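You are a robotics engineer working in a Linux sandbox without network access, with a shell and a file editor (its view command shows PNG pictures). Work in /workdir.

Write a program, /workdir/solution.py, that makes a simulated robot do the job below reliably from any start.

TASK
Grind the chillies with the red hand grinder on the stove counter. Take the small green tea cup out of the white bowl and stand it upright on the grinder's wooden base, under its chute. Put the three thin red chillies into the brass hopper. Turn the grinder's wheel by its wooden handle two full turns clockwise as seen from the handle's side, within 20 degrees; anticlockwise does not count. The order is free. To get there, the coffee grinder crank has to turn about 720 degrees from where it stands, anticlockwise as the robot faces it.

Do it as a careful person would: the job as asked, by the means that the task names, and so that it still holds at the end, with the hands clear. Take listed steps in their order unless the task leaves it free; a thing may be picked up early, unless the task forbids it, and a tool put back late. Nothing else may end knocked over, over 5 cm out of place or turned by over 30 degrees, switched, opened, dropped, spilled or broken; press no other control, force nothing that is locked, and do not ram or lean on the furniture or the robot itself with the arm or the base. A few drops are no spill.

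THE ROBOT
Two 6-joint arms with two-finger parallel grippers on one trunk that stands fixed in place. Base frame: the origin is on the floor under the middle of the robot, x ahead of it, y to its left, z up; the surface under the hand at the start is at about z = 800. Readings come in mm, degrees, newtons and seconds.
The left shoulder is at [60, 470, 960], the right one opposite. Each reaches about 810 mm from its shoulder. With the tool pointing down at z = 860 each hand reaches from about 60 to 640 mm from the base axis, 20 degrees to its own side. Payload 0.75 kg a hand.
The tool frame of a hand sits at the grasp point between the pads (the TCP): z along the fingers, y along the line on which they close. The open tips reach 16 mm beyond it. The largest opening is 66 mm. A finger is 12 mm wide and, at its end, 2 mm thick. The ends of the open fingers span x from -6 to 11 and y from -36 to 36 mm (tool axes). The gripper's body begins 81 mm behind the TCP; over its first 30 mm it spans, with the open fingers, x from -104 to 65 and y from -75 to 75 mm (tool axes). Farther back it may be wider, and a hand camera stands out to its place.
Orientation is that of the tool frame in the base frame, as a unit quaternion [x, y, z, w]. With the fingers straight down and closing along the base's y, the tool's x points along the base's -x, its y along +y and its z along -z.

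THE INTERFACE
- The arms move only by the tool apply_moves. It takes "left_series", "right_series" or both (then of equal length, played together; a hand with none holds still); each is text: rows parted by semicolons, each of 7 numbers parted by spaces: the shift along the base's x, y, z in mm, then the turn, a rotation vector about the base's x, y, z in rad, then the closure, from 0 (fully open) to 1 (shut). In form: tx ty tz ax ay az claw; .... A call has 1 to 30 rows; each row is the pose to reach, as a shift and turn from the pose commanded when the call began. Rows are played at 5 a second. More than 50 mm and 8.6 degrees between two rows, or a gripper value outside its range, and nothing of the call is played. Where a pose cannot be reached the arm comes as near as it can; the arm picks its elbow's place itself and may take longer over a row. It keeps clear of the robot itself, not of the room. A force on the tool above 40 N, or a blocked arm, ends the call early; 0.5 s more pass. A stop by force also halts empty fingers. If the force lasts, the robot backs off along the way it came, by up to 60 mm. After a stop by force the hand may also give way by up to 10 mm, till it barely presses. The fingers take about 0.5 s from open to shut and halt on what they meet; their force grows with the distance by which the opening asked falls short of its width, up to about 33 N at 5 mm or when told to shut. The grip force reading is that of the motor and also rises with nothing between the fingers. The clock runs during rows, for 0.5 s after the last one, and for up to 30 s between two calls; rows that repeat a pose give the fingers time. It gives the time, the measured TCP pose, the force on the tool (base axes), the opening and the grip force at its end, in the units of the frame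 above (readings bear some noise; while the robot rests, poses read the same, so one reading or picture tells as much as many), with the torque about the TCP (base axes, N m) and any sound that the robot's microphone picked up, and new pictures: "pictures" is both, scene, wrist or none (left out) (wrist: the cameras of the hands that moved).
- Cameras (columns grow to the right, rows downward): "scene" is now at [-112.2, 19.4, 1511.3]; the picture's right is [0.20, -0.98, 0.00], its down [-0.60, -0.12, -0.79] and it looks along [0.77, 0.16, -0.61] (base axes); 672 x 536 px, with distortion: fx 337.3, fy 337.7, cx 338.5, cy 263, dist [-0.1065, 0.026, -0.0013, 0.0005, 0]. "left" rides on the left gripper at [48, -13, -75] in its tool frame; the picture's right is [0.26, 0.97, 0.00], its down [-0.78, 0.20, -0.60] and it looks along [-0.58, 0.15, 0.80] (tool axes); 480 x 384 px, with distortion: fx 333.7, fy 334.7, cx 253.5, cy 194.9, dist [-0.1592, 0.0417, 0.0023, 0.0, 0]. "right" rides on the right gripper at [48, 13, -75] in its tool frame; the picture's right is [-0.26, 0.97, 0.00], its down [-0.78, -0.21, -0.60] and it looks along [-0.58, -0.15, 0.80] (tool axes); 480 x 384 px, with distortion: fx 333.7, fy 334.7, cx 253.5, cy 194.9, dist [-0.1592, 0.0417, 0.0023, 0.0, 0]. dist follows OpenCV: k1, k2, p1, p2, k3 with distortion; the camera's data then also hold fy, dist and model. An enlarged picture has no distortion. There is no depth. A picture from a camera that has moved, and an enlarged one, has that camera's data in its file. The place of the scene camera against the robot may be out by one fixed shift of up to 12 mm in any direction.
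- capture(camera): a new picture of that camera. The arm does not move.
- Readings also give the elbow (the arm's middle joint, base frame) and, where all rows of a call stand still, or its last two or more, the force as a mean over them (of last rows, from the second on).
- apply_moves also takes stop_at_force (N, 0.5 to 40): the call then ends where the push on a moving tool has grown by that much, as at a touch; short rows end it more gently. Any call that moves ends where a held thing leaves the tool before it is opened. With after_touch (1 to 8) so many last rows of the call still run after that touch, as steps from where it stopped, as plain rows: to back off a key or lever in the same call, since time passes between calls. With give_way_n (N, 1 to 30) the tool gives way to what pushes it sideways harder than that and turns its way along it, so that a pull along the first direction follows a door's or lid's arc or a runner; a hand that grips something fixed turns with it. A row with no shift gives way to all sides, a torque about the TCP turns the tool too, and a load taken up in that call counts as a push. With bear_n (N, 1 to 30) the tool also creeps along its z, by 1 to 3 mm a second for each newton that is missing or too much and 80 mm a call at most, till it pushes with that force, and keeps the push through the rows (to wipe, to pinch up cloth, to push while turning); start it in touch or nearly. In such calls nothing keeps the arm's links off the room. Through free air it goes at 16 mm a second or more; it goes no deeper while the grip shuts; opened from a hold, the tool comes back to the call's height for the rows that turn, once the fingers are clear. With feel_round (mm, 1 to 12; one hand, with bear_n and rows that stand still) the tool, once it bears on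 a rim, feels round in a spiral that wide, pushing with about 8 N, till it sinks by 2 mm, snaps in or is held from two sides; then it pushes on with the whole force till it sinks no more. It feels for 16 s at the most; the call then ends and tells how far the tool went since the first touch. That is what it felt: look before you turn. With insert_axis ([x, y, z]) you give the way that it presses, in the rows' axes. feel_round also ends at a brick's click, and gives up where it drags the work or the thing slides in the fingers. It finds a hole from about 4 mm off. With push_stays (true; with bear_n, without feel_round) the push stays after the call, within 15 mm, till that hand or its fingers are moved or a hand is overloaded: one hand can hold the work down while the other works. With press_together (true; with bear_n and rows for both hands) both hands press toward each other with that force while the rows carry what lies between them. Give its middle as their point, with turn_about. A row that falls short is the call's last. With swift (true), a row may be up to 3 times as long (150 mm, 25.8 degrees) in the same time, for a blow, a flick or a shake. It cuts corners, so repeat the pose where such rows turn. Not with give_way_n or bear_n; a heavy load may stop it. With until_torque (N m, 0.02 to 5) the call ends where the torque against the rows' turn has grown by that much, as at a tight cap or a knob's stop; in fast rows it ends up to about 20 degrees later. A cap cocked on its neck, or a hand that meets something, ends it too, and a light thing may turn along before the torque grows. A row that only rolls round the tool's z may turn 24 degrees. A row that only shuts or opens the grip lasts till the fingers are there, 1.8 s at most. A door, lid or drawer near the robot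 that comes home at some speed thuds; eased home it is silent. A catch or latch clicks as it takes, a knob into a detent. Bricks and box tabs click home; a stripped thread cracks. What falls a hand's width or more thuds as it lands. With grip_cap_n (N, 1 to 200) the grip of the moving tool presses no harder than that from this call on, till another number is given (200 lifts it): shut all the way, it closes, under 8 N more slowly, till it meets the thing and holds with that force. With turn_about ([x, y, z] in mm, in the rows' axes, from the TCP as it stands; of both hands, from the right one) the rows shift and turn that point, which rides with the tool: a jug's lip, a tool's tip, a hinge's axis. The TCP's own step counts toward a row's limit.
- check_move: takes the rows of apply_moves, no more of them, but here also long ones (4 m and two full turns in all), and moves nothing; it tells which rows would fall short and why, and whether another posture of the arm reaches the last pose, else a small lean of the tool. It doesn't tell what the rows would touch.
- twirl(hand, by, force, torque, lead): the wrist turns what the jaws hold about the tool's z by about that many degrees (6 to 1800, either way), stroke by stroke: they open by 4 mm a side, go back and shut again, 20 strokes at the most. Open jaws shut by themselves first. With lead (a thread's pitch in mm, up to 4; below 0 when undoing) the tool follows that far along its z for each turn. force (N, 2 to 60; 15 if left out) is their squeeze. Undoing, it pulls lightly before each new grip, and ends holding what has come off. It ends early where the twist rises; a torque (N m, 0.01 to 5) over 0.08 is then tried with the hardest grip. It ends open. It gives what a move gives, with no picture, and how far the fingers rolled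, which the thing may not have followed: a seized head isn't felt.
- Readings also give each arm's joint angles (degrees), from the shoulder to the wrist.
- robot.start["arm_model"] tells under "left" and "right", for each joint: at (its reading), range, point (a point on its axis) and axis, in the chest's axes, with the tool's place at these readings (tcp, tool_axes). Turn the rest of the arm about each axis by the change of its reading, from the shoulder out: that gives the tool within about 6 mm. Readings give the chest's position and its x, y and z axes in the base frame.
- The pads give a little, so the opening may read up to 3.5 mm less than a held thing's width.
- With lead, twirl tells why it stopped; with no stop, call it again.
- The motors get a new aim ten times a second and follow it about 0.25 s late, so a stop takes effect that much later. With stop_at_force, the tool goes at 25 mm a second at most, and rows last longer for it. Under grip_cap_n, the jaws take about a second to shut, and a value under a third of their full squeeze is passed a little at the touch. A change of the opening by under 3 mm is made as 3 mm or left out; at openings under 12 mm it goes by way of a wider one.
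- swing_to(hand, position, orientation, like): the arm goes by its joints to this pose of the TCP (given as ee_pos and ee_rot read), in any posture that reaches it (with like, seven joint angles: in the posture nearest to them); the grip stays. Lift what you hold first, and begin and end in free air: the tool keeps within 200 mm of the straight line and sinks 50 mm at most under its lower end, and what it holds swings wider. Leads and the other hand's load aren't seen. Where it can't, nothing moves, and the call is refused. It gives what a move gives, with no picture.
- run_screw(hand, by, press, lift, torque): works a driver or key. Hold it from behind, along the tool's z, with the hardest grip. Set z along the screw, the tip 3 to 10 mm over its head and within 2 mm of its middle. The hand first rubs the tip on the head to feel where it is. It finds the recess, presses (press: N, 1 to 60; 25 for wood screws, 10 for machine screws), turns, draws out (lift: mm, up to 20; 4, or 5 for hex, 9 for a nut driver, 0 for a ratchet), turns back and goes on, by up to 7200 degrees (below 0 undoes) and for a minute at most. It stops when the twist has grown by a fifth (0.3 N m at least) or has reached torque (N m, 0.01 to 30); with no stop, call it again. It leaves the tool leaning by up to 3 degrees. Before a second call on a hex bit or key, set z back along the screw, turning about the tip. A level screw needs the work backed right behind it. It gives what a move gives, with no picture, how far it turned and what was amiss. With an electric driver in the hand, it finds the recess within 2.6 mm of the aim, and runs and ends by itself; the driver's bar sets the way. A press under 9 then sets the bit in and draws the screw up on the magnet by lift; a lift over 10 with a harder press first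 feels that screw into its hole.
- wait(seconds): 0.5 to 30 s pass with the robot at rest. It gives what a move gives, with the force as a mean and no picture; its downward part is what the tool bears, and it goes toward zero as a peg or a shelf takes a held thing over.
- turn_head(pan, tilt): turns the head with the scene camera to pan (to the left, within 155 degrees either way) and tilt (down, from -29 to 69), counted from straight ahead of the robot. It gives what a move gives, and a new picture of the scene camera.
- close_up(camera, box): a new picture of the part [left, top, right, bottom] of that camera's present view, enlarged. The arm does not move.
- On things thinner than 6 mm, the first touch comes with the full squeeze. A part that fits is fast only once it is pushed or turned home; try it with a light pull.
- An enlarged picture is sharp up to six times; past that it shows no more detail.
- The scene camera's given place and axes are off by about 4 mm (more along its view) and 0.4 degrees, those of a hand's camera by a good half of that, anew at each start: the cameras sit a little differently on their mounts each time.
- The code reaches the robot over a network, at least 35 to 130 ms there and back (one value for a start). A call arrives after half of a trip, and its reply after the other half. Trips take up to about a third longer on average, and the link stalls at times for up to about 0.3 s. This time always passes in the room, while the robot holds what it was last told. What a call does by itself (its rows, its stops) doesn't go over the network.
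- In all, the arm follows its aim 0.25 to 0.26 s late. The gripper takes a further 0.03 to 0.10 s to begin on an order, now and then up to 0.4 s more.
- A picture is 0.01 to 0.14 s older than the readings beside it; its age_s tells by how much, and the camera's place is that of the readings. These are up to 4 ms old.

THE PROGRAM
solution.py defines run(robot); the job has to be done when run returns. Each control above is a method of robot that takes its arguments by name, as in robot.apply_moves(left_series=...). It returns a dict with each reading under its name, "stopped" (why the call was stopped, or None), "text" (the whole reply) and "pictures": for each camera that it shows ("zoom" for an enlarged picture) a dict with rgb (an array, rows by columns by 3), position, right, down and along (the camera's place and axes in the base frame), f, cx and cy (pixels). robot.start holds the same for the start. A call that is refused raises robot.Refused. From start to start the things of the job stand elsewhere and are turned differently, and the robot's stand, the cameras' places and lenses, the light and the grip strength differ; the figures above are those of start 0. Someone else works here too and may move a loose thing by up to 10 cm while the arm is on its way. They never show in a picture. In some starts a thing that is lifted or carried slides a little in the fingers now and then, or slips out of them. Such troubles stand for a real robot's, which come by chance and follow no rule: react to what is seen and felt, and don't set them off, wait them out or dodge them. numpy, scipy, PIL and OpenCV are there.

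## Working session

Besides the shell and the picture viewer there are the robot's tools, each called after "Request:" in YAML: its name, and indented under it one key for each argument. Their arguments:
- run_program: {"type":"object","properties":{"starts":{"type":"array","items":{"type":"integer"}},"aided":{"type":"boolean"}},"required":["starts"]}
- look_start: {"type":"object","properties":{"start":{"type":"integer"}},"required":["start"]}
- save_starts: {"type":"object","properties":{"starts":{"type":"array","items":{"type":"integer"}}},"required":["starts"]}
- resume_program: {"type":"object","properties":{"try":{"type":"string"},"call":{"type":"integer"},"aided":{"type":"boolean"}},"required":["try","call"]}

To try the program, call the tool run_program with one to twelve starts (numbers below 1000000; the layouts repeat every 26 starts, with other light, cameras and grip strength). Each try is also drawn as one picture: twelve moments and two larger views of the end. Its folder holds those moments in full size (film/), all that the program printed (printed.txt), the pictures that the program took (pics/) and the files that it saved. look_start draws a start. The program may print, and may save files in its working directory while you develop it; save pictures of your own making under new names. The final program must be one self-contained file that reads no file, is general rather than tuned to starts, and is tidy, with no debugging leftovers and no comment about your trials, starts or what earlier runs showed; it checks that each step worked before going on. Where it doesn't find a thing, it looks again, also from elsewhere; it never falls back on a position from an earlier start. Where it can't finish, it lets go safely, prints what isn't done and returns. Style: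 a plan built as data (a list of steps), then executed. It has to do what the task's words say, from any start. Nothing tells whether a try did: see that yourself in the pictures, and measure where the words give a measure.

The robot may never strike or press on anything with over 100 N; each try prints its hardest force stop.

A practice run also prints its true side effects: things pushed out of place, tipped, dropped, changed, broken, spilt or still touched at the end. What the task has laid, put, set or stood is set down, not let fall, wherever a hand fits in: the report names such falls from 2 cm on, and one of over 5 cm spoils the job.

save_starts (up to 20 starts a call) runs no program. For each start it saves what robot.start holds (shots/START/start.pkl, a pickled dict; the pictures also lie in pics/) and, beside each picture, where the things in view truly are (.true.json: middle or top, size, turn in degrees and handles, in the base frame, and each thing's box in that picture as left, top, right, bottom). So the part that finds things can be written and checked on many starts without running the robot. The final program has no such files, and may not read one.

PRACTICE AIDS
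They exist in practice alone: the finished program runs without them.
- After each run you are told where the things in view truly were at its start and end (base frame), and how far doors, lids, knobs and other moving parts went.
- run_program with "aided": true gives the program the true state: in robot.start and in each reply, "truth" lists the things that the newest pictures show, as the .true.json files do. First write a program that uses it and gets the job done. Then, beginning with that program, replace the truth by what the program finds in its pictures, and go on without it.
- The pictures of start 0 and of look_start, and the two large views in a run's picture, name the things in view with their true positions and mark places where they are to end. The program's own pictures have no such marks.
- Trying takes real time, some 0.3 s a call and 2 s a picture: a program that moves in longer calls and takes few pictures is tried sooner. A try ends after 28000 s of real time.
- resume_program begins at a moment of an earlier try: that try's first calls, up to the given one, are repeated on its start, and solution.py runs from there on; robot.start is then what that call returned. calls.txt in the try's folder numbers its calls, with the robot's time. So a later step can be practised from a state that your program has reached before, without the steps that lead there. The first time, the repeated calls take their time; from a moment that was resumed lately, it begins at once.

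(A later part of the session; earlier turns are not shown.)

```bash
cd /workdir && sed -n 1,420p solution.py
```

```text
"""Grinds the chillies: feeds the hopper, stands the cup under the chute and turns the wheel twice.

Lengths are in millimetres and angles in degrees, in the robot's base frame."""
import copy

import cv2
import numpy as np
from scipy import ndimage
from scipy.optimize import least_squares
from scipy.spatial.transform import Rotation

COUNTER = 800.0
UP = np.array([0.0, 0.0, 1.0])
HANDS = ("right", "left")


class Trouble(Exception):
    """A step did not come out as it should. The weight tells how much of the step's patience that uses up."""

    def __init__(self, what, weight=1):
        super().__init__(what)
        self.weight = weight


# ---------------------------------------------------------------- geometry

def turn(axis, degrees):
    """Rotation matrices about axis 0, 1 or 2, for one angle or an array of them."""
    a = np.radians(degrees)
    i, j = (axis + 1) % 3, (axis + 2) % 3
    m = np.zeros(np.shape(a) + (3, 3))
    m[..., axis, axis] = 1
    m[..., i, i] = m[..., j, j] = np.cos(a)
    m[..., j, i] = np.sin(a)
    m[..., i, j] = -np.sin(a)
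    return m


def pointing(heading, tilt, roll):
    """Tool axes for fingers that lean by tilt from straight down, toward heading."""
    return turn(2, heading) @ turn(1, 180.0 - np.asarray(tilt)) @ turn(2, roll)


def rotvec(matrix):
    return Rotation.from_matrix(matrix).as_rotvec()


def rotmat(vector):
    return Rotation.from_rotvec(vector).as_matrix()


def wrap(degrees):
    return (degrees + 180.0) % 360.0 - 180.0


def norm(v):
    return np.linalg.norm(v, axis=-1)


def unit(v):
    return v / norm(v)[..., None]


def bearing(v):
    return np.degrees(np.arctan2(v[..., 1], v[..., 0]))


def grid(*axes):
    """All combinations of the given values, as one flat array for each."""
    return [g.ravel().astype(float) for g in np.meshgrid(*axes, indexing="ij")]


def slices(count, size):
    """Cuts a long range into parts, so that the arrays for each stay small."""
    return [slice(first, first + size) for first in range(0, count, size)]


def ring(centre, radius, count, axis=2):
    a = np.arange(count) * 2 * np.pi / count
    p = np.zeros((count, 3))
    p[:, (axis + 1) % 3], p[:, (axis + 2) % 3] = np.cos(a), np.sin(a)
    return np.asarray(centre, float) + radius * p


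# ---------------------------------------------------------------- cameras

class View:
    """A picture together with its camera's place and lens."""

    def __init__(self, picture, arm=None):
        self.arm = arm
        self.rgb = np.ascontiguousarray(picture["rgb"])
        self.position = np.array(picture["position"], float)
        self.axes = Rotation.from_matrix(
            np.array([picture[k] for k in ("right", "down", "along")])).as_matrix()
        self.focal = np.array([picture["f"], picture.get("fy", picture["f"])])
        self.centre = np.array([picture["cx"], picture["cy"]])
        self.dist = np.array(picture.get("dist", np.zeros(5)), float)
        self.size = np.array(self.rgb.shape[1::-1])

    def project(self, points, position=None, axes=None):
        position = self.position if position is None else position
        d = (points - position) @ (self.axes if axes is None else axes).T
        depth = np.maximum(d[..., 2], 1e-3)
        x, y = d[..., 0] / depth, d[..., 1] / depth
        k1, k2, p1, p2, k3 = self.dist
        r = np.minimum(x * x + y * y, 2.2)
        g = 1 + r * (k1 + r * (k2 + r * k3))
        xy = np.clip(x * y, -2, 2)
        u = x * g + 2 * p1 * xy + p2 * (r + 2 * np.minimum(x * x, r))
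        v = y * g + 2 * p2 * xy + p1 * (r + 2 * np.minimum(y * y, r))
        return np.clip(np.stack([u, v], -1) * self.focal + self.centre, -9e3, 9e3)

    def inside(self, pixels, margin=1):
        return ((pixels >= margin) & (pixels <= self.size - 1 - margin)).all(-1)

    def rays(self, pixels):
        flat = (np.asarray(pixels, float).reshape(-1, 1, 2) - self.centre) / self.focal
        xy = cv2.undistortPointsIter(flat, np.eye(3), self.dist, None, None, (3, 20, 1e-7))
        xy = xy.reshape(np.shape(pixels))
        return np.concatenate([xy, np.ones_like(xy[..., :1])], -1) @ self.axes

    def on_level(self, pixels, height):
        """Where the rays of these pixels meet the level plane at that height."""
        r = self.rays(pixels)
        return self.position + r * ((height - self.position[2]) / np.minimum(r[..., 2:], -1e-3))

    def sample(self, image, pixels):
        p = np.asarray(pixels, np.float32)
        return cv2.remap(image, p[..., 0], p[..., 1], cv2.INTER_LINEAR, borderMode=cv2.BORDER_REPLICATE)

    def touches(self, mask, pixels):
        """Which pixels lie on a mask or right beside it."""
        return self.sample(cv2.dilate(mask, np.ones((5, 5), np.uint8)), pixels) > 0

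    def balanced(self):
        """The picture with its colour cast removed and the grey counter scaled to 1."""
        rgb = self.rgb.astype(np.float32) + 2
        soft = cv2.GaussianBlur(rgb, (0, 0), 2)[::4, ::4].reshape(-1, 3)
        soft = soft[(soft.min(1) > 45) & (soft.max(1) < 245) & (soft.max(1) < 1.5 * soft.min(1))]
        return rgb / (np.median(soft, axis=0) if len(soft) > 200 else np.float32(140))


def grain(rgb):
    """The stone's speckle: brightness without shading and without sensor noise."""
    g = np.log(cv2.cvtColor(rgb, cv2.COLOR_RGB2GRAY).astype(np.float32) + 10)
    return cv2.GaussianBlur(g, (0, 0), 1.0) - cv2.GaussianBlur(g, (0, 0), 5.0)


def level_grid(corner, shape, step=1.0):
    x, y = np.meshgrid(np.arange(shape[1]) * step + corner[0], np.arange(shape[0]) * step + corner[1])
    return np.stack([x, y, np.full_like(x, COUNTER)], -1)


class CounterMap:
    """The counter's top seen from above, one pixel a millimetre.

    Its speckle tells where a hand's camera truly is."""

    HALF = 16

    def __init__(self, centre, reach=620):
        self.corner = np.round(centre[:2]) - reach
        self.rgb = np.zeros((2 * reach, 2 * reach, 3), np.uint8)
        self.known = np.zeros(self.rgb.shape[:2], bool)
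        self.grain = None

    def add(self, view):
        for rows in slices(len(self.known), 80):
            rgb, known = self.rgb[rows], self.known[rows]
            pixels = view.project(level_grid(self.corner + (0, rows.start), known.shape))
            fresh = view.inside(pixels, 2) & (~known | (rgb.max(-1) < 60))
            rgb[fresh] = view.sample(view.rgb, pixels)[fresh]
            known |= fresh
        self.grain = grain(self.rgb)

    def matches(self, view, search):
        """Pairs of a pixel of the view and the spot of the counter that it shows."""
        half, height = self.HALF, view.position[2] - COUNTER
        reach = int(np.clip(3.2 * height, 150, 420))
        low = np.clip((view.position[:2] - self.corner - reach).astype(int), 0, None)
        high = np.minimum(low + 2 * reach, self.known.shape[::-1])
        if (high - low).min() < 4 * half or height < 20:
            return np.zeros((0, 2)), np.zeros((0, 3))
        spots = level_grid(self.corner + low, (high - low)[::-1])
        pixels = np.vstack([np.float32(view.project(spots[rows])) for rows in slices(len(spots), 80)])
        rgb = view.sample(cv2.GaussianBlur(view.rgb, (0, 0), 0.7), pixels)
        bare = view.inside(pixels) & (rgb.min(-1) > 0.5 * rgb.max(-1)) & (rgb.max(-1) > 42)
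        bare &= np.hypot(spots[:1, :, 0] - view.position[0], spots[:, :1, 1] - view.position[1]) < 3.46 * height
        whole = cv2.erode(bare.astype(np.uint8), np.ones((2 * half + 3,) * 2, np.uint8), borderValue=0)
        stride = max(6, int(np.sqrt(whole.sum() / 220)))
        seen, found = grain(rgb), []
        for row, col in np.argwhere(whole[::stride, ::stride]) * stride:
            c, r = low + (col, row) - half - search
            span = 2 * (half + search) + 1
            area = self.grain[max(r, 0):r + span, max(c, 0):c + span]
            if area.shape != (span, span) or not self.known[r + span // 2, c + span // 2]:
                continue
            patch = seen[row - half:row + half + 1, col - half:col + half + 1]
            score = cv2.matchTemplate(area, patch, cv2.TM_CCOEFF_NORMED)
            _, best, _, (i, j) = cv2.minMaxLoc(score)
            if best > 0.55 and 0 < i < 2 * search and 0 < j < 2 * search:
                shift = [i + peak(score[j, i - 1:i + 2]) - search, j + peak(score[j - 1:j + 2, i]) - search, 0]
                found.append([*pixels[row, col], *(spots[row, col] + shift)])
        found = np.array(found).reshape(-1, 5)
        return found[:, :2], found[:, 2:]

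    def locate(self, view, search=45):
        """Moves the view to where the speckle says it is; gives the covariance, or None."""
        first, covariance = (view.position, view.axes), None
        for window in (search, 10, 4):
            pixels, spots = self.matches(view, window)
            if len(spots) >= 14:
                _, good = cv2.findHomography(view.on_level(pixels, COUNTER)[:, :2], spots[:, :2], cv2.RANSAC, 2.5)
                good = np.zeros(len(spots), bool) if good is None else good.ravel() > 0
                pixels, spots = pixels[good], spots[good]
            if len(spots) < 14:
                view.position, view.axes = first
                return None

            def moved(x):
                return view.position + x[:3], view.axes @ rotmat(np.radians(x[3:])).T

            def misfit(x):
                return np.r_[(view.project(spots, *moved(x)) - pixels).ravel(), x / 30]

            fit = least_squares(misfit, np.zeros(6), loss="soft_l1")
            view.position, view.axes = moved(fit.x)
            covariance = np.linalg.inv(fit.jac.T @ fit.jac) * max(4.0, len(spots) / 12)
        return covariance


def peak(three):
    """How far a parabola's top lies from the middle of three samples."""
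    bend = three[0] - 2 * three[1] + three[2]
    return 0.5 * (three[0] - three[2]) / bend if bend < 0 else 0.0


# ---------------------------------------------------------------- shapes

def to_segment(points, a, b):
    a, ab = np.asarray(a, float), np.subtract(b, a)
    t = np.clip((points - a) @ ab / (ab @ ab), 0, 1)
    return norm(points - a - t[..., None] * ab)


def to_block(*gaps):
    """Signed distance to a solid from the distances to its pairs of faces."""
    g = np.stack(gaps, -1)
    return norm(np.maximum(g, 0)) + np.minimum(g.max(-1), 0)


def to_drum(points, centre, radius, top):
    """Signed distance to an upright cylinder that stands on the counter."""
    return to_block(norm(points[..., :2] - centre[:2]) - radius, points[..., 2] - top)


class Lathe:
    """Signed distance to an upright turned shape, given by its (radius, height) outline."""

    def __init__(self, outline):
        solid = np.zeros((900, 500), np.uint8)
        cv2.fillPoly(solid, [np.int32(2 * np.array(outline) + (0, 100))], 1)
        self.table = (ndimage.distance_transform_edt(1 - solid) - ndimage.distance_transform_edt(solid)) / 2

    def __call__(self, points):
        r, z = 2 * norm(points[..., :2]), 2 * points[..., 2] + 100
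        r_in, z_in = np.minimum(r, 499), np.clip(z, 0, 899)
        return self.table[(z_in + 0.5).astype(int), (r_in + 0.5).astype(int)] + np.hypot(r - r_in, z - z_in) / 4


def side_lines(a, b, radius_a, radius_b, eye, count):
    """Points and directions along the two sides of a cone as seen from eye."""
    a, b = np.asarray(a, float), np.asarray(b, float)
    length = norm(b - a)
    axis = (b - a) / length
    sight = eye - a
    across = sight - (sight @ axis) * axis
    c = (radius_a + (radius_b - radius_a) * (sight @ axis) / length) / norm(across)
    if abs(c) > 0.9:
        return np.zeros((0, 6))
    u = across / norm(across)
    t, lines = (np.arange(count)[:, None] + 0.5) / count, []
    for side in (1, -1):
        n = c * u + side * np.sqrt(1 - c * c) * np.cross(axis, u)
        p, q = a + radius_a * n, b + radius_b * n
        lines.append(np.c_[p + t * (q - p), np.tile((q - p) / norm(q - p), (count, 1))])
    return np.vstack(lines)


def ring_line(centre, radius, count):
    p = ring(centre, radius, count)
    return np.c_[p, np.cross(UP, p - centre) / radius]


def tint(view):
    """Hue in degrees, saturation and brightness of a view."""
    hsv = cv2.cvtColor(cv2.GaussianBlur(view.balanced(), (0, 0), 0.6), cv2.COLOR_RGB2HSV)
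    return wrap(hsv[..., 0]), hsv[..., 1], hsv[..., 2]


def fit_edges(view, outline, guess, spread, windows=(12, 6, 3, 3), shade=0.25):
    """Refines the numbers of a model until its outline lies on the picture's edges.

    outline(numbers) gives rows of a point and a direction, and which of them can be seen.
    Gives the numbers and the share of the outline that met an edge."""
    log = np.log(cv2.GaussianBlur(view.rgb, (0, 0), 0.7).astype(np.float32) + 14)
    colour = log - (1 - shade) * log.mean(-1, keepdims=True)
    numbers, share = np.array(guess, float), 0.0
    for window in windows:
        lines, seen = outline(numbers)
        pixels = view.project(lines[:, :3])
        along = view.project(lines[:, :3] + 0.5 * lines[:, 3:]) - pixels
        normal = along[:, ::-1] * (1, -1) / (norm(along)[:, None] + 1e-9)
        seen = seen & view.inside(pixels, 3)
        if seen.sum() < 10:
            return numbers, 0.0
        steps = np.arange(-2 * window - 2, 2 * window + 3) / 2
        strip = pixels[:, None] + steps[:, None] * normal[:, None]
        side = normal[:, None, ::-1] * (1.2, -1.2)
        profile = sum(view.sample(colour, strip + k * side) for k in (-1, 0, 1)) / 3
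        slope = norm(profile[:, 2:] - profile[:, :-2])
        score = slope * np.exp(-0.5 * (steps[1:-1] / window) ** 2)
        best = score[:, 1:-1].argmax(1) + 1
        offset = steps[1:-1][best] + np.clip([peak(s[i - 1:i + 2]) for s, i in zip(slope, best)], -1, 1) / 2
        strong = seen & (slope[np.arange(len(best)), best] > 0.035)
        target = pixels + offset[:, None] * normal

        def misfit(x):
            moved = outline(x, False)[0][:, :3]
            if len(moved) != len(lines):
                moved = lines[:, :3]
            gap = ((view.project(moved) - target) * normal).sum(1)[strong]
            return np.r_[gap, (x - guess) / spread]

        fit = least_squares(misfit, numbers, loss="cauchy", f_scale=max(0.7, window / 5), max_nfev=12)
        numbers, share = fit.x, (np.abs(fit.fun[:-len(guess)]) < 1.5).sum() / seen.sum()
    return numbers, share


# ---------------------------------------------------------------- the grinder

class Grinder:
    """The grinder. Its own x points along the handle, its -y along the chute.

    The wheel's angle counts clockwise as seen from the handle's side, and is None until it has been read."""

    BASE = np.array([70.0, 100.0, 18.0])
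    COLUMN = np.array([0.0, 30.0, 0.0])
    BODY = [(40, 18), (21, 52), (21, 130), (42, 140), (42, 176), (28, 190)]
    THROAT, RIM = (25.0, 191.0), (58.0, 271.0)
    CHUTE = [(0, -5, 154), (0, -39, 149), (0, -53, 138)]
    CUP_SPOT = np.array([0.0, -52.0, 18.0])
    HUB, CRANK, GRIP = np.array([56.0, 30.0, 162.0]), 85.0, 96.0
    ROUNDED = 0.99
    SHAPE = Lathe([(0, 18)] + BODY + [THROAT, RIM, (55, 271), (26, 202), (0, 202)])

    def __init__(self, x, y, yaw, angle=None):
        self.origin, self.yaw, self.angle = np.array([x, y, COUNTER]), yaw, angle
        self.axes = turn(2, yaw)

    def world(self, points):
        return self.origin + np.asarray(points, float) @ self.axes.T

    def local(self, points):
        return (points - self.origin) @ self.axes

    def crank(self, angle, x):
        """The handle's axis at x, in own axes."""
        a = np.radians(angle)
        x, a = np.broadcast_arrays(x, a)
        return np.stack([x, self.HUB[1] - self.CRANK * np.cos(a), self.HUB[2] + self.CRANK * np.sin(a)], -1)

    def over_board(self, points):
        return (np.abs(self.local(points)) < self.BASE)[..., :2].all(-1)

    def moved(self, shift, twist):
        """The same grinder after its column has been shifted and twisted."""
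        origin = self.world(self.COLUMN) + shift - turn(2, self.yaw + twist) @ self.COLUMN
        return Grinder(*origin[:2], self.yaw + twist, self.angle)

    def to_handle(self, p):
        if self.angle is None:
            off = np.abs(norm((p - self.HUB)[..., 1:]) - self.CRANK)
        else:
            off = norm((p - self.crank(self.angle, 0.0))[..., 1:])
        return to_block(off - 12, np.abs(p[..., 0] - self.GRIP) - 32)

    def to_frame(self, p):
        """Distance of points in own axes to all that does not turn."""
        d = np.minimum(self.SHAPE(p - self.COLUMN), to_block(*np.moveaxis(np.abs(p) - self.BASE, -1, 0)))
        for a, b in zip(self.CHUTE, self.CHUTE[1:]):
            d = np.minimum(d, to_segment(p, a, b) - 13.5)
        return d

    def to_wheel(self, p, solid=True):
        d = p - self.HUB
        r = norm(d[..., 1:]) - self.CRANK
        return np.hypot(np.maximum(r, 0) if solid else r, d[..., 0]) - 7.5

    def distance(self, points, handle=True):
        p = self.local(points)
        d = np.minimum(self.to_frame(p), self.to_wheel(p))
        return np.minimum(d, self.to_handle(p)) if handle else d

    def hides(self, points, eye, margin=-0.8, start=5.0):
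        """Which of the points the grinder hides from eye."""
        sight = eye - points
        steps = np.arange(start, 420, 3.0)[:, None] / norm(sight)[:, None, None]
        p = self.local(points[:, None] + np.minimum(steps, 1) * sight[:, None])
        d = np.minimum(np.minimum(self.to_frame(p), self.to_wheel(p, False)), self.to_handle(p))
        return d.min(1) < margin

    def outline(self, eye, check=True):
        """The edges that stand out in a picture taken from eye."""
        e = self.local(eye)
        parts = [ring_line(self.COLUMN + UP * self.RIM[1], self.RIM[0], 48),
                 ring_line(self.COLUMN + UP * self.BODY[0][1], self.BODY[0][0], 24)]
        for (r0, z0), (r1, z1) in [self.BODY[1:3], self.BODY[3:5], (self.THROAT, self.RIM)]:
            parts.append(side_lines(self.COLUMN + UP * z0, self.COLUMN + UP * z1, r0, r1, e, 8))
```

```bash
cd /workdir && sed -n 420,860p solution.py
```

```text
            parts.append(side_lines(self.COLUMN + UP * z0, self.COLUMN + UP * z1, r0, r1, e, 8))
        for axis, side in ((0, 1), (0, -1), (1, 1), (1, -1)):
            line = np.zeros((20, 6))
            line[:, axis], line[:, 4 - axis] = side * self.BASE[axis], 1
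            line[:, 1 - axis] = np.linspace(-0.92, 0.92, 20) * self.BASE[1 - axis]
            line[:, 2] = 0.8 if side * e[axis] > self.BASE[axis] else self.BASE[2] - 0.8
            parts.append(line)
        rim = ring(self.HUB, self.CRANK - 0.7, 36, axis=0)
        along = np.cross([1, 0, 0], rim - self.HUB) / self.CRANK
        out = np.cross(along, e - rim)
        parts += [np.c_[rim + side * 7 * out / norm(out)[:, None], along] for side in (1, -1)]
        lines = np.vstack(parts)
        seen = ~self.hides(self.world(lines[:, :3]), eye) if check else None
        return np.c_[self.world(self.ROUNDED * lines[:, :3]), lines[:, 3:] @ self.axes.T], seen


def grinder_colours(view):
    """How red, how brassy and how wooden each pixel is."""
    hue, sat, val = tint(view)
    rich = np.clip((sat - 0.3) / 0.2, 0, 1) * (val > 0.08)
    return (rich * (hue > -15) * (hue < 13), rich * (hue > 17) * (hue < 50),
            rich * (hue > 12) * (hue < 36) * (val < 1.6))


def spot_grinder(view):
    """A first guess at the grinder's place and turn from its colours, or None."""
    red, brass, wood = grinder_colours(view)
    plain = 1 - np.maximum(red, brass)

    def share(image, points):
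        pixels = view.project(points)
        return (view.sample(image, pixels) * view.inside(pixels)).mean(-1)

    x, y = grid(np.arange(-700, 1000, 8), np.arange(-1200, 1200, 8))
    feet = np.c_[x, y, np.full_like(x, COUNTER)]
    pixels = view.project(feet + UP * 255)
    inside = view.inside(pixels)
    feet = feet[inside][brass[tuple(np.int32(pixels[inside]).T[::-1])] > 0.3][:30000]
    if not len(feet):
        return None
    hopper = np.vstack([ring(UP * 271, 48, 12), ring(UP * 235, 30, 6)])
    body = np.vstack([ring(UP * 150, 26, 6), ring(UP * 25, 20, 6), [UP * 70, UP * 100]])
    score = share(brass, feet[:, None] + hopper) + share(red, feet[:, None] + body)
    score += 0.5 * share(plain, feet[:, None] + ring(UP * 271, 70, 16))
    bx, by = grid([-60, -30, 0, 30, 60], [-90, -65, -40, 70, 90])
    board = np.c_[bx, by, np.full_like(bx, 18)]
    around = np.array([(s * 88, v, 9) for s in (1, -1) for v in (-90, -45, 0, 45, 90)]
                      + [(v, s * 120, 9) for s in (1, -1) for v in (-60, -20, 20, 60)], float)
    wheel = ring(Grinder.HUB, Grinder.CRANK, 20, axis=0)
    yaws = np.arange(-180, 180, 4.0)
    best = (0.0, None)
    for i in np.argsort(-score)[:14]:
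        def at(points):
            return feet[i] + (points - Grinder.COLUMN) @ turn(2, yaws).transpose(0, 2, 1)
        fit = score[i] + share(wood, at(board)) + share(1 - wood, at(around)) + 0.7 * share(red, at(wheel))
        k = fit.argmax()
        if fit[k] > best[0]:
            best = (fit[k], Grinder(*at(np.zeros((1, 3)))[k, 0, :2], yaws[k]))
    return best[1] if best[0] > 3.3 else None


def fit_grinder(view, hidden, guess, lift=0.01):
    """The grinder fitted to a picture, how much too low the camera's height reads, and the quality."""
    def outline(n, check=True):
        lines, seen = Grinder(*n[:3], guess.angle).outline(view.position + UP * n[3], check)
        lines[:, 2] -= n[3]
        return lines, check and seen & (view.sample(hidden, view.project(lines[None, :, :3]))[0] == 0)

    scale = view.focal[0] / norm(view.position - guess.origin)
    windows = [int(np.clip(w * scale, 3, 22)) for w in (14, 8, 4, 2, 2)]
    n, share = fit_edges(view, outline, [*guess.origin[:2], guess.yaw, 0], np.array([30, 30, 15, lift]), windows)
    return Grinder(*n[:3], guess.angle), n[3], share


def crank_angle(view, hidden, grinder, within):
    """The wheel's angle in a picture, from its wooden handle and its spokes.

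    A part counts where its colour ends at its edges, and a handle counts against an angle where its wood is missing.
    None if too little is seen, or if the wheel is seen so much from its edge that two angles look alike."""
    hue, sat, val = tint(view)
    rich = np.clip((sat - 0.22) / 0.15, 0, 1) * (val > 0.08)
    red, wood = rich * (hue > -15) * (hue < 18), rich * (hue > 18) * (hue < 40)
    board = np.array(grid([-1, 1], [-1, 1], [0, 1])).T * (grinder.BASE + 3)
    hopper = np.vstack([ring(grinder.COLUMN + UP * z, r + 4, 24) for r, z in (grinder.THROAT, grinder.RIM)])
    brown = hull_shadow(view, grinder.world(board)) | hull_shadow(view, grinder.world(hopper))
    angles, eye = (grinder.angle or 0.0) + np.arange(-within, within + 0.1, 1.0), grinder.local(view.position)

    def value(image, points):
        return view.sample(image, view.project(grinder.world(points)))

    def seen(points):
        p = points[..., None, :] + np.arange(8, 240, 5.0)[:, None] * unit(eye - points)[..., None, :]
        free = np.minimum(grinder.to_frame(p), grinder.to_wheel(p, False)).min(-1) > 1
        return free & view.inside(view.project(grinder.world(points))) & (value(hidden, points) == 0)

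    core = grinder.crank(angles[:, None], np.array([76.0, 86, 96, 106, 116, 122]))
    side = unit(np.cross(core - eye, [1, 0, 0])) * np.array([9.5, 11.5, 11.5, 11.5, 11.0, 9.0])[:, None]
    score = np.zeros(len(angles))
    for within_edge, beyond_edge in ((0.75, 1.25), (-0.75, -1.25), (0.3, 1.7), (-0.3, -1.7)):
        inner, outer = core + within_edge * side, core + beyond_edge * side
        shown, wooden = seen(inner), value(wood, inner)
        telling = shown & seen(outer) & (value(brown, outer) == 0)
        score += ((wooden - value(wood, outer)) * telling - (1 - wooden) * shown).sum(1)
    for spoke, half in ((0, 7.0), (72, 4.5), (144, 4.5), (216, 4.5), (288, 4.5)):
        out = (grinder.crank(angles + spoke, grinder.HUB[0]) - grinder.HUB)[:, None] / grinder.CRANK
        core = grinder.HUB + out * np.array([32.0, 48, 64])[:, None]
        side = unit(np.cross(core - eye, out))
        for across in (side, -side):
            inner, outer = core + 0.5 * half * across, core + (half + 4) * across
            score += ((value(red, inner) - value(red, outer)) * (seen(inner) & seen(outer))).sum(1)
    score = ndimage.gaussian_filter1d(score, 1.0)
    best = int(score.argmax())
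    apart, sights = np.abs(wrap(angles - angles[best])), grinder.crank(angles, grinder.GRIP) - eye
    alike = norm(np.cross(sights, unit(sights[best]))) < 20
    lead = score[best] - score[apart > 20].max(initial=0)
    if lead < (7.5 if within > 35 else 5) or alike[apart > 45].any() or best in (0, len(angles) - 1):
        return None
    return angles[best] + peak(score[best - 1:best + 2])


# ---------------------------------------------------------------- cup, bowl and chillies

class Cup:
    """The tea cup: the middle of its foot, and its axis."""

    WALL = [(18.0, 0.0), (27.0, 18.0), (30.0, 45.0)]
    RADIUS, HEIGHT = WALL[-1]

    def __init__(self, foot, axis=UP):
        self.foot, self.axis = np.array(foot, float), np.array(axis, float)
        self.axes = turn(2, bearing(self.axis)) @ turn(1, np.degrees(np.arccos(np.clip(self.axis[2], -1, 1))))

    @property
    def middle(self):
        return self.foot + self.axis * self.HEIGHT / 2

    @property
    def top(self):
        return self.foot + self.axis * self.HEIGHT

    @property
    def upright(self):
        return self.axis[2] > 0.975

    @property
    def lying(self):
        return self.axis[2] < 0.8

    def hoops(self, count=36):
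        return self.foot + np.vstack([ring(UP * z, r, count) for r, z in self.WALL]) @ self.axes.T

    def distance(self, points):
        d = points - self.middle
        along = d @ self.axis
        return to_block(norm(d - along[..., None] * self.axis) - self.RADIUS, np.abs(along) - self.HEIGHT / 2)


def cup_colour(view):
    """Which pixels have the cup's grey green."""
    hue, sat, val = tint(view)
    green = (np.abs(wrap(hue - 140)) < 55) & (sat > 0.075) & (sat < 0.6) & (val > 0.15)
    return cv2.morphologyEx(green.astype(np.uint8), cv2.MORPH_OPEN, np.ones((3, 3), np.uint8))


def cup_fit(view, green, hidden, guess, free):
    """Fits the cup's outline to the edge of its green patch.

    free is the spread allowed for its place and for its lean; gives the cup and the share of its patch explained."""
    contour = max(cv2.findContours(green, cv2.RETR_EXTERNAL, cv2.CHAIN_APPROX_NONE)[0], key=len)[:, 0]
    contour = contour[view.inside(contour, 2) & (hidden[contour[:, 1], contour[:, 0]] == 0)]
    contour = contour[::1 + len(contour) // 150].astype(float)
    scale = view.focal[0] / norm(guess.middle - view.position)
    if len(contour) < 20:
        return guess, 0.0

    def cup(n):
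        axis = rotmat(np.radians(n[3:])) @ guess.axis
        return Cup(guess.middle + n[:3] - axis * Cup.HEIGHT / 2, axis)

    def hull(n):
        return cv2.convexHull(view.project(cup(n).hoops()).astype(np.float32))[:, 0].astype(float)

    def misfit(n):
        corners = hull(n)
        edges = np.roll(corners, -1, 0) - corners
        normal = edges[:, ::-1] * (1, -1) / (norm(edges)[:, None] + 1e-9)
        out = ((contour[:, None] - corners) * normal).sum(-1).max(1) + 0.4
        return np.r_[np.where(out > 0, out, -np.log1p(np.abs(out))) * min(1.0, 2 / scale), n / free]

    n = np.zeros(6)
    for softness in (6.0, 0.8):
        n = least_squares(misfit, n, loss="cauchy", f_scale=softness, diff_step=None, jac=slopes(misfit),
                          max_nfev=25).x
    drawn = cv2.fillConvexPoly(np.zeros_like(green), np.int32(np.round(hull(n))), 1) > 0
    either = (drawn & (hidden == 0)) | (green > 0)
    return cup(n), (drawn & (green > 0)).sum() / max(either.sum(), 1)


def rim_contrast(view, hidden, tops, axes):
    """How well a cup's bright rim stands out in a view, for each place and set of axes that it may have."""
    light = np.log(cv2.GaussianBlur(view.rgb[..., 1].astype(np.float32), (0, 0), 0.6) + 10)
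    circle = ring((0, 0, 0), 1.0, 48) @ np.swapaxes(axes, -1, -2)
    inner, rim, outer = (view.project(tops[:, None] + r * circle) for r in (25.0, 28.5, 32.0))
    seen = view.inside(rim, 3) & (view.sample(hidden, rim) == 0) & (view.sample(hidden, inner) == 0)
    bright = view.sample(light, rim)
    step_in, step_out = bright - view.sample(light, inner), bright - view.sample(light, outer)
    return ((np.clip(step_in, -0.2, 0.2) + np.clip(step_out, 0, 0.1)) * seen).sum(1) / np.maximum(seen.sum(1), 20)


def rim_fit(view, hidden, guess, reach):
    """Shifts a cup level until its rim lies on the picture's; gives it and the rim's contrast."""
    top, contrast = guess.top, 0.0
    for span, step in ((reach, 1.0), (1.0, 0.25)):
        x, y = grid(*[np.arange(-span, span + 0.01, step)] * 2)
        tops = top + np.c_[x, y, 0 * x]
        score = rim_contrast(view, hidden, tops, guess.axes)
        top, contrast = tops[score.argmax()], score.max()
    return Cup(top - Cup.HEIGHT * guess.axis, guess.axis), contrast


def without_reflections(view, green, hidden):
    """The cup's patch drawn anew, halfway between its own greenness and that of its surroundings."""
    chroma = cv2.GaussianBlur(view.balanced(), (0, 0), 0.8) @ np.float32([-1, 1, 0])
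    away = ndimage.distance_transform_edt(green == 0) / np.sqrt(green.sum())
    around = (away > 0.1) & (away < 0.4) & (hidden == 0)
    level = (np.median(chroma[green > 0]) + np.median(chroma[around])) / 2 if around.any() else 0.0
    return next(patches(ndimage.binary_opening((chroma > level) & (away < 0.4) & (hidden == 0)), 100), green)


def fallen_fit(view, green, hidden, spot, ground):
    """The cup that best explains a green patch near spot, resting in any attitude; and the quality of the fit.

    ground(points) gives the height of what lies under them."""
    edge, ways = pixels_of(green > cv2.erode(green, None, borderValue=0)), ring((0, 0, 0), 1.0, 32)[:, :2].T
    extent, tips = (edge @ ways).max(0) + 0.5, edge[(edge @ ways).argmax(0)]
    plain = view.inside(tips, 3) & ~view.touches(hidden, tips[None])[0]
    shape, scale = Cup(-UP * Cup.HEIGHT / 2).hoops(20), view.focal[0] / norm(spot - view.position)

    def rated(n):
        """Each row of n holds the middle's x and y, how far it is off the ground, and the lean as a rotation."""
        axes = rotmat(np.radians(np.c_[n[:, 3:], 0 * n[:, 0]]))
        hoops = n[:, None, :3] + shape @ axes.transpose(0, 2, 1)
        lift = ((ground(hoops) - hoops[..., 2]).max(1) + n[:, 2])[:, None] * UP
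        beyond = ((view.project(hoops + lift[:, None]) @ ways).max(1) - extent) / scale
        miss = np.minimum(np.where(plain, np.abs(beyond), np.maximum(-beyond, 0)), 6).mean(1)
        tops = n[:, :3] + lift + axes[..., 2] * Cup.HEIGHT / 2
        open_to_view = ((view.position - tops) * axes[..., 2]).sum(1) > 0.1 * norm(view.position - tops)
        rim = np.where(open_to_view, rim_contrast(view, hidden, tops, axes), 0.1)
        unsteady = (n[:, 2] / 6) ** 2 + np.maximum(lift[:, 2] - spot[2] - 6, 0) / 6
        return 10 * rim - miss - unsteady, tops, axes[..., 2]

    chance = np.random.default_rng(0)
    n = np.r_[spot[:2], 0, 0, 0] + chance.uniform(-1, 1, (4000, 5)) * (14, 14, 2, 105, 105)
    for size in 0.75 ** np.arange(10):
        quality = np.concatenate([rated(n[part])[0] for part in slices(len(n), 500)])
        n = n[np.argsort(-quality)[:int(15 + 100 * size)]]
        n = np.vstack([n, np.repeat(n, 12, 0) + size * chance.normal(0, (3, 3, 2, 9, 9), (12 * len(n), 5))])
    quality, top, axis = max(zip(*rated(n)), key=lambda fit: fit[0])
    return Cup(top - Cup.HEIGHT * axis, axis), (quality + 1.2) * (plain.mean() > 0.6)


def slopes(function, step=0.15):
    """Coarse differences, for functions that are slightly rough."""
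    return lambda n: np.stack([(function(n + d) - function(n - d)) / (2 * step) for d in step * np.eye(len(n))], -1)


def patches(mask, least):
    """The connected patches of a mask that have at least so many pixels, the largest first."""
    count, labels, stats, _ = cv2.connectedComponentsWithStats(mask.astype(np.uint8))
    for i in 1 + np.argsort(-stats[1:, cv2.CC_STAT_AREA])[:12]:
        if stats[i, cv2.CC_STAT_AREA] >= least:
            yield (labels == i).astype(np.uint8)


def pixels_of(mask):
    return np.argwhere(mask)[:, ::-1].astype(float)


class Bowl:
    """The white bowl."""

    RADIUS, HEIGHT, FLOOR = 85.0, 72.0, 14.0
    SHAPE = Lathe([(0, 0), (36, 0), (37, 10), (55, 25), (73, 48), (86, 72), (81, 72), (65, 48), (46, 26),
                   (28, 14), (0, 14)])

    def __init__(self, centre):
        self.centre = np.array([centre[0], centre[1], COUNTER])

    def distance(self, points):
        return self.SHAPE(points - self.centre)

    def hoops(self):
        return np.vstack([ring(self.centre + UP * z, r, 24) for r, z in ((37, 0), (60, 28), (86, 72))])

    def ground(self, points):
        """The height of its inside under these points."""
        return COUNTER + np.interp(norm((points - self.centre)[..., :2]), (28, 46, 65, 81), (14, 26, 48, 72))

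    def holds(self, point):
        return norm((point - self.centre)[:2]) < 60


def fit_bowl(view, near, hidden):
    """The bowl whose rim is seen around that place, or None."""
    def outline(n, check=True):
        lines = ring_line(np.r_[n, COUNTER + Bowl.HEIGHT], Bowl.RADIUS, 60)
        return lines, view.sample(hidden, view.project(lines[None, :, :3]))[0] == 0

    scale = view.focal[0] / norm(near - view.position)
    windows = [int(np.clip(w * scale, 3, 26)) for w in (16, 8, 3)]
    n, share = fit_edges(view, outline, near[:2], np.array([30.0, 30.0]), windows, shade=1.0)
    inner = view.project(ring(np.r_[n, COUNTER + 60], 62, 40)[None])
    _, sat, val = tint(view)
    white = view.sample(np.float32((val > 1.3) & (sat < 0.22)), inner)
    white = white[view.inside(inner) & (view.sample(hidden, inner) == 0)]
    return Bowl(n) if share > 0.3 and len(white) > 5 and white.mean() > 0.45 else None


class Chilli:
    """A chilli that lies flat: its middle, the way from its thick end to its tip, and whether all of it was seen."""

    RADIUS = 4.5

    def __init__(self, middle, way, whole=True):
        self.middle, self.way, self.whole = np.array(middle, float), np.array(way, float), whole
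        self.put_off = 0

    def distance(self, points):
        return to_segment(points, self.middle - 25 * self.way, self.middle + 25 * self.way) - 5


def find_chillies(view, hidden, floor, pieces):
    """The chillies in this view; floor(point) gives the height of what lies under a point.

    A part of one counts where it ends at something that is known to hide it; with pieces, it counts anywhere."""
    hue, sat, val = tint(view)
    red, found = (np.abs(hue) < 13) & (sat > 0.55) & (val > 0.3), []
    ground = ((sat < 0.4) | ((hue > 13) & (hue < 40))) & (val > 0.15)
    count, labels, stats, _ = cv2.connectedComponentsWithStats((red & (hidden == 0)).astype(np.uint8))
    for i in 1 + np.flatnonzero(stats[1:, cv2.CC_STAT_AREA] >= 10):
        patch = (labels == i).astype(np.uint8)
        pixels = pixels_of(patch)
        spots = view.on_level(pixels, floor(view.on_level(pixels.mean(0), COUNTER + 20)) + Chilli.RADIUS)
        away = spots.mean(0) - view.position
        if norm(away) > 4 * -away[2] or np.ptp(spots, axis=0).max() > 85:
            continue
        scale = view.focal[0] / norm(away)
        way = np.linalg.svd(spots - spots.mean(0), full_matrices=False)[2][0]
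        across = np.cross(UP, way)
        along = (spots - spots.mean(0)) @ way
        length = np.ptp(along)
        width = 4 * ((spots @ across).std()) * -away[2] / np.hypot(away[2], away @ across)
        blur, beyond = (cv2.dilate(patch, np.ones((2 * int(reach) + 1,) * 2, np.uint8))
                        for reach in (1 + 0.7 * scale, 2 + 3 * scale))
        border = beyond > blur
        whole = not (border & (hidden > 0)).any() and view.inside(pixels, 2).all()
        whole, border = (whole and (length > 52 or not pieces)) or length > 57, border & (hidden == 0)
        if not (46 if whole else 14) < length < 80 or not 3.5 < width < 13 + 2 / scale:
            continue
        alone = border.any() and ground[border].mean() > (0.6 if pieces else 0.8)
        if not alone or np.percentile(sat[patch > 0], 75) < 0.7:
            continue
        ends = spots.mean(0) + np.outer([along.min(), along.max()], way)
        bulk = (norm(spots - view.position) / norm(away)) ** 3
        if np.average(along, weights=bulk) > (along.min() + along.max()) / 2:
            way, ends = -way, ends[::-1]
        blunt = Chilli.RADIUS * abs(away @ way) / -away[2]
        found.append(Chilli(ends.mean(0) + 0.35 * blunt * way, way, whole))
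    return found


def red_lids(view, hidden):
    """The tops of the tall jars, known by their bright red lids."""
    hue, sat, val = tint(view)
    red = cv2.morphologyEx(np.uint8((np.abs(hue) < 13) & (sat > 0.6) & (val > 0.5) & (hidden == 0)),
                           cv2.MORPH_OPEN, np.ones((3, 3), np.uint8))

    def outline(n, check=True):
        top, low = (ring_line(np.r_[n, COUNTER + z], 48.0, 32) for z in (227, 204))
        far = (top[:, :2] - n) @ (n - view.position[:2]) > 0
        lines = np.vstack([top, low])
        return lines, np.r_[far, ~far] & (view.sample(hidden, view.project(lines[None, :, :3]))[0] == 0)

    for patch in patches(red, 60):
        spots = view.on_level(pixels_of(patch), COUNTER + 227)
        if 55 < np.ptp(spots, axis=0).max() < 150 and np.linalg.eigvalsh(np.cov(spots.T))[1] > 64:
            n, share = fit_edges(view, outline, spots.mean(0)[:2], np.array([40.0, 40.0]), (10, 8, 4, 3), shade=0.05)
            if share > 0.55:
                yield np.r_[n, COUNTER + 227]


def red_bottles(view, hidden):
    """The tops of bottles that may stand where the broad red patches of a view begin."""
    hue, sat, val = tint(view)
    red = cv2.morphologyEx(np.uint8((np.abs(hue) < 13) & (sat > 0.6) & (val > 0.25) & (hidden == 0)),
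                           cv2.MORPH_OPEN, np.ones((5, 5), np.uint8))
    for patch in patches(red, 40):
        away = (view.on_level(pixels_of(patch), COUNTER) - view.position)[:, :2]
        front = away[norm(away) < norm(away).min() + 15].mean(0)
        yield np.r_[view.position[:2] + front * (1 + 38 / norm(front)), COUNTER + 245]

# ---------------------------------------------------------------- the arms

OPENING = 66.0
LOW = np.array([-175.0, -104, 2, -175, -105, -175])
HIGH = np.array([175.0, 70, 178, 175, 126, 175])
UPPER_ARM, FOREARM, HAND = np.array([60.0, 0, 300]), 300.0, 200.0
STRETCH = 598.0


class Kinematics:
    """One arm's geometry, with the errors that its camera has shown so far."""

    SPREAD = np.r_[[9.0] * 3, 1.0, 1.0, 1.2, 2.5, 1.5, 2.5, [1.5] * 3, [0.25] * 3]

    def __init__(self, hand, start):
        model = start["arm_model"][hand]
        self.hand = hand
        self.sign = np.sign(model["axis"][0][2])
        self.shoulder = np.add(start["chest position"], model["point"][1])
        tool, view = Rotation.from_quat(start[hand + "_ee_rot"]).as_matrix(), View(start["pictures"][hand])
        self.lens, self.lens_axes = (view.position - start[hand + "_ee_pos"]) @ tool, view.axes @ tool
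        self.rest = np.delete(np.array(start[hand + "_joint angles"], float), 2)
        self.errors = np.zeros(15)
        self.looked, self.sightings = [], []
        self.nudge = np.zeros(3)

    def chain(self, q):
        """TCP, tool axes, elbow, wrist and forearm axes of the ideal arm."""
        q = np.asarray(q, float)
        upper = turn(2, self.sign * q[..., 0]) @ turn(1, q[..., 1])
        elbow = self.shoulder + upper @ UPPER_ARM
        fore = upper @ turn(1, q[..., 2]) @ turn(2, self.sign * q[..., 3])
        wrist = elbow + FOREARM * fore[..., 2]
        tool = fore @ turn(1, q[..., 4]) @ turn(2, self.sign * q[..., 5])
        return wrist + HAND * tool[..., 2], tool, elbow, wrist, fore

    def links(self, q):
        """The same for the real arm, when its motors read q."""
        tcp, tool, elbow, wrist, fore = self.chain(q + self.errors[3:9])
        shift = self.errors[:3] + self.nudge
```

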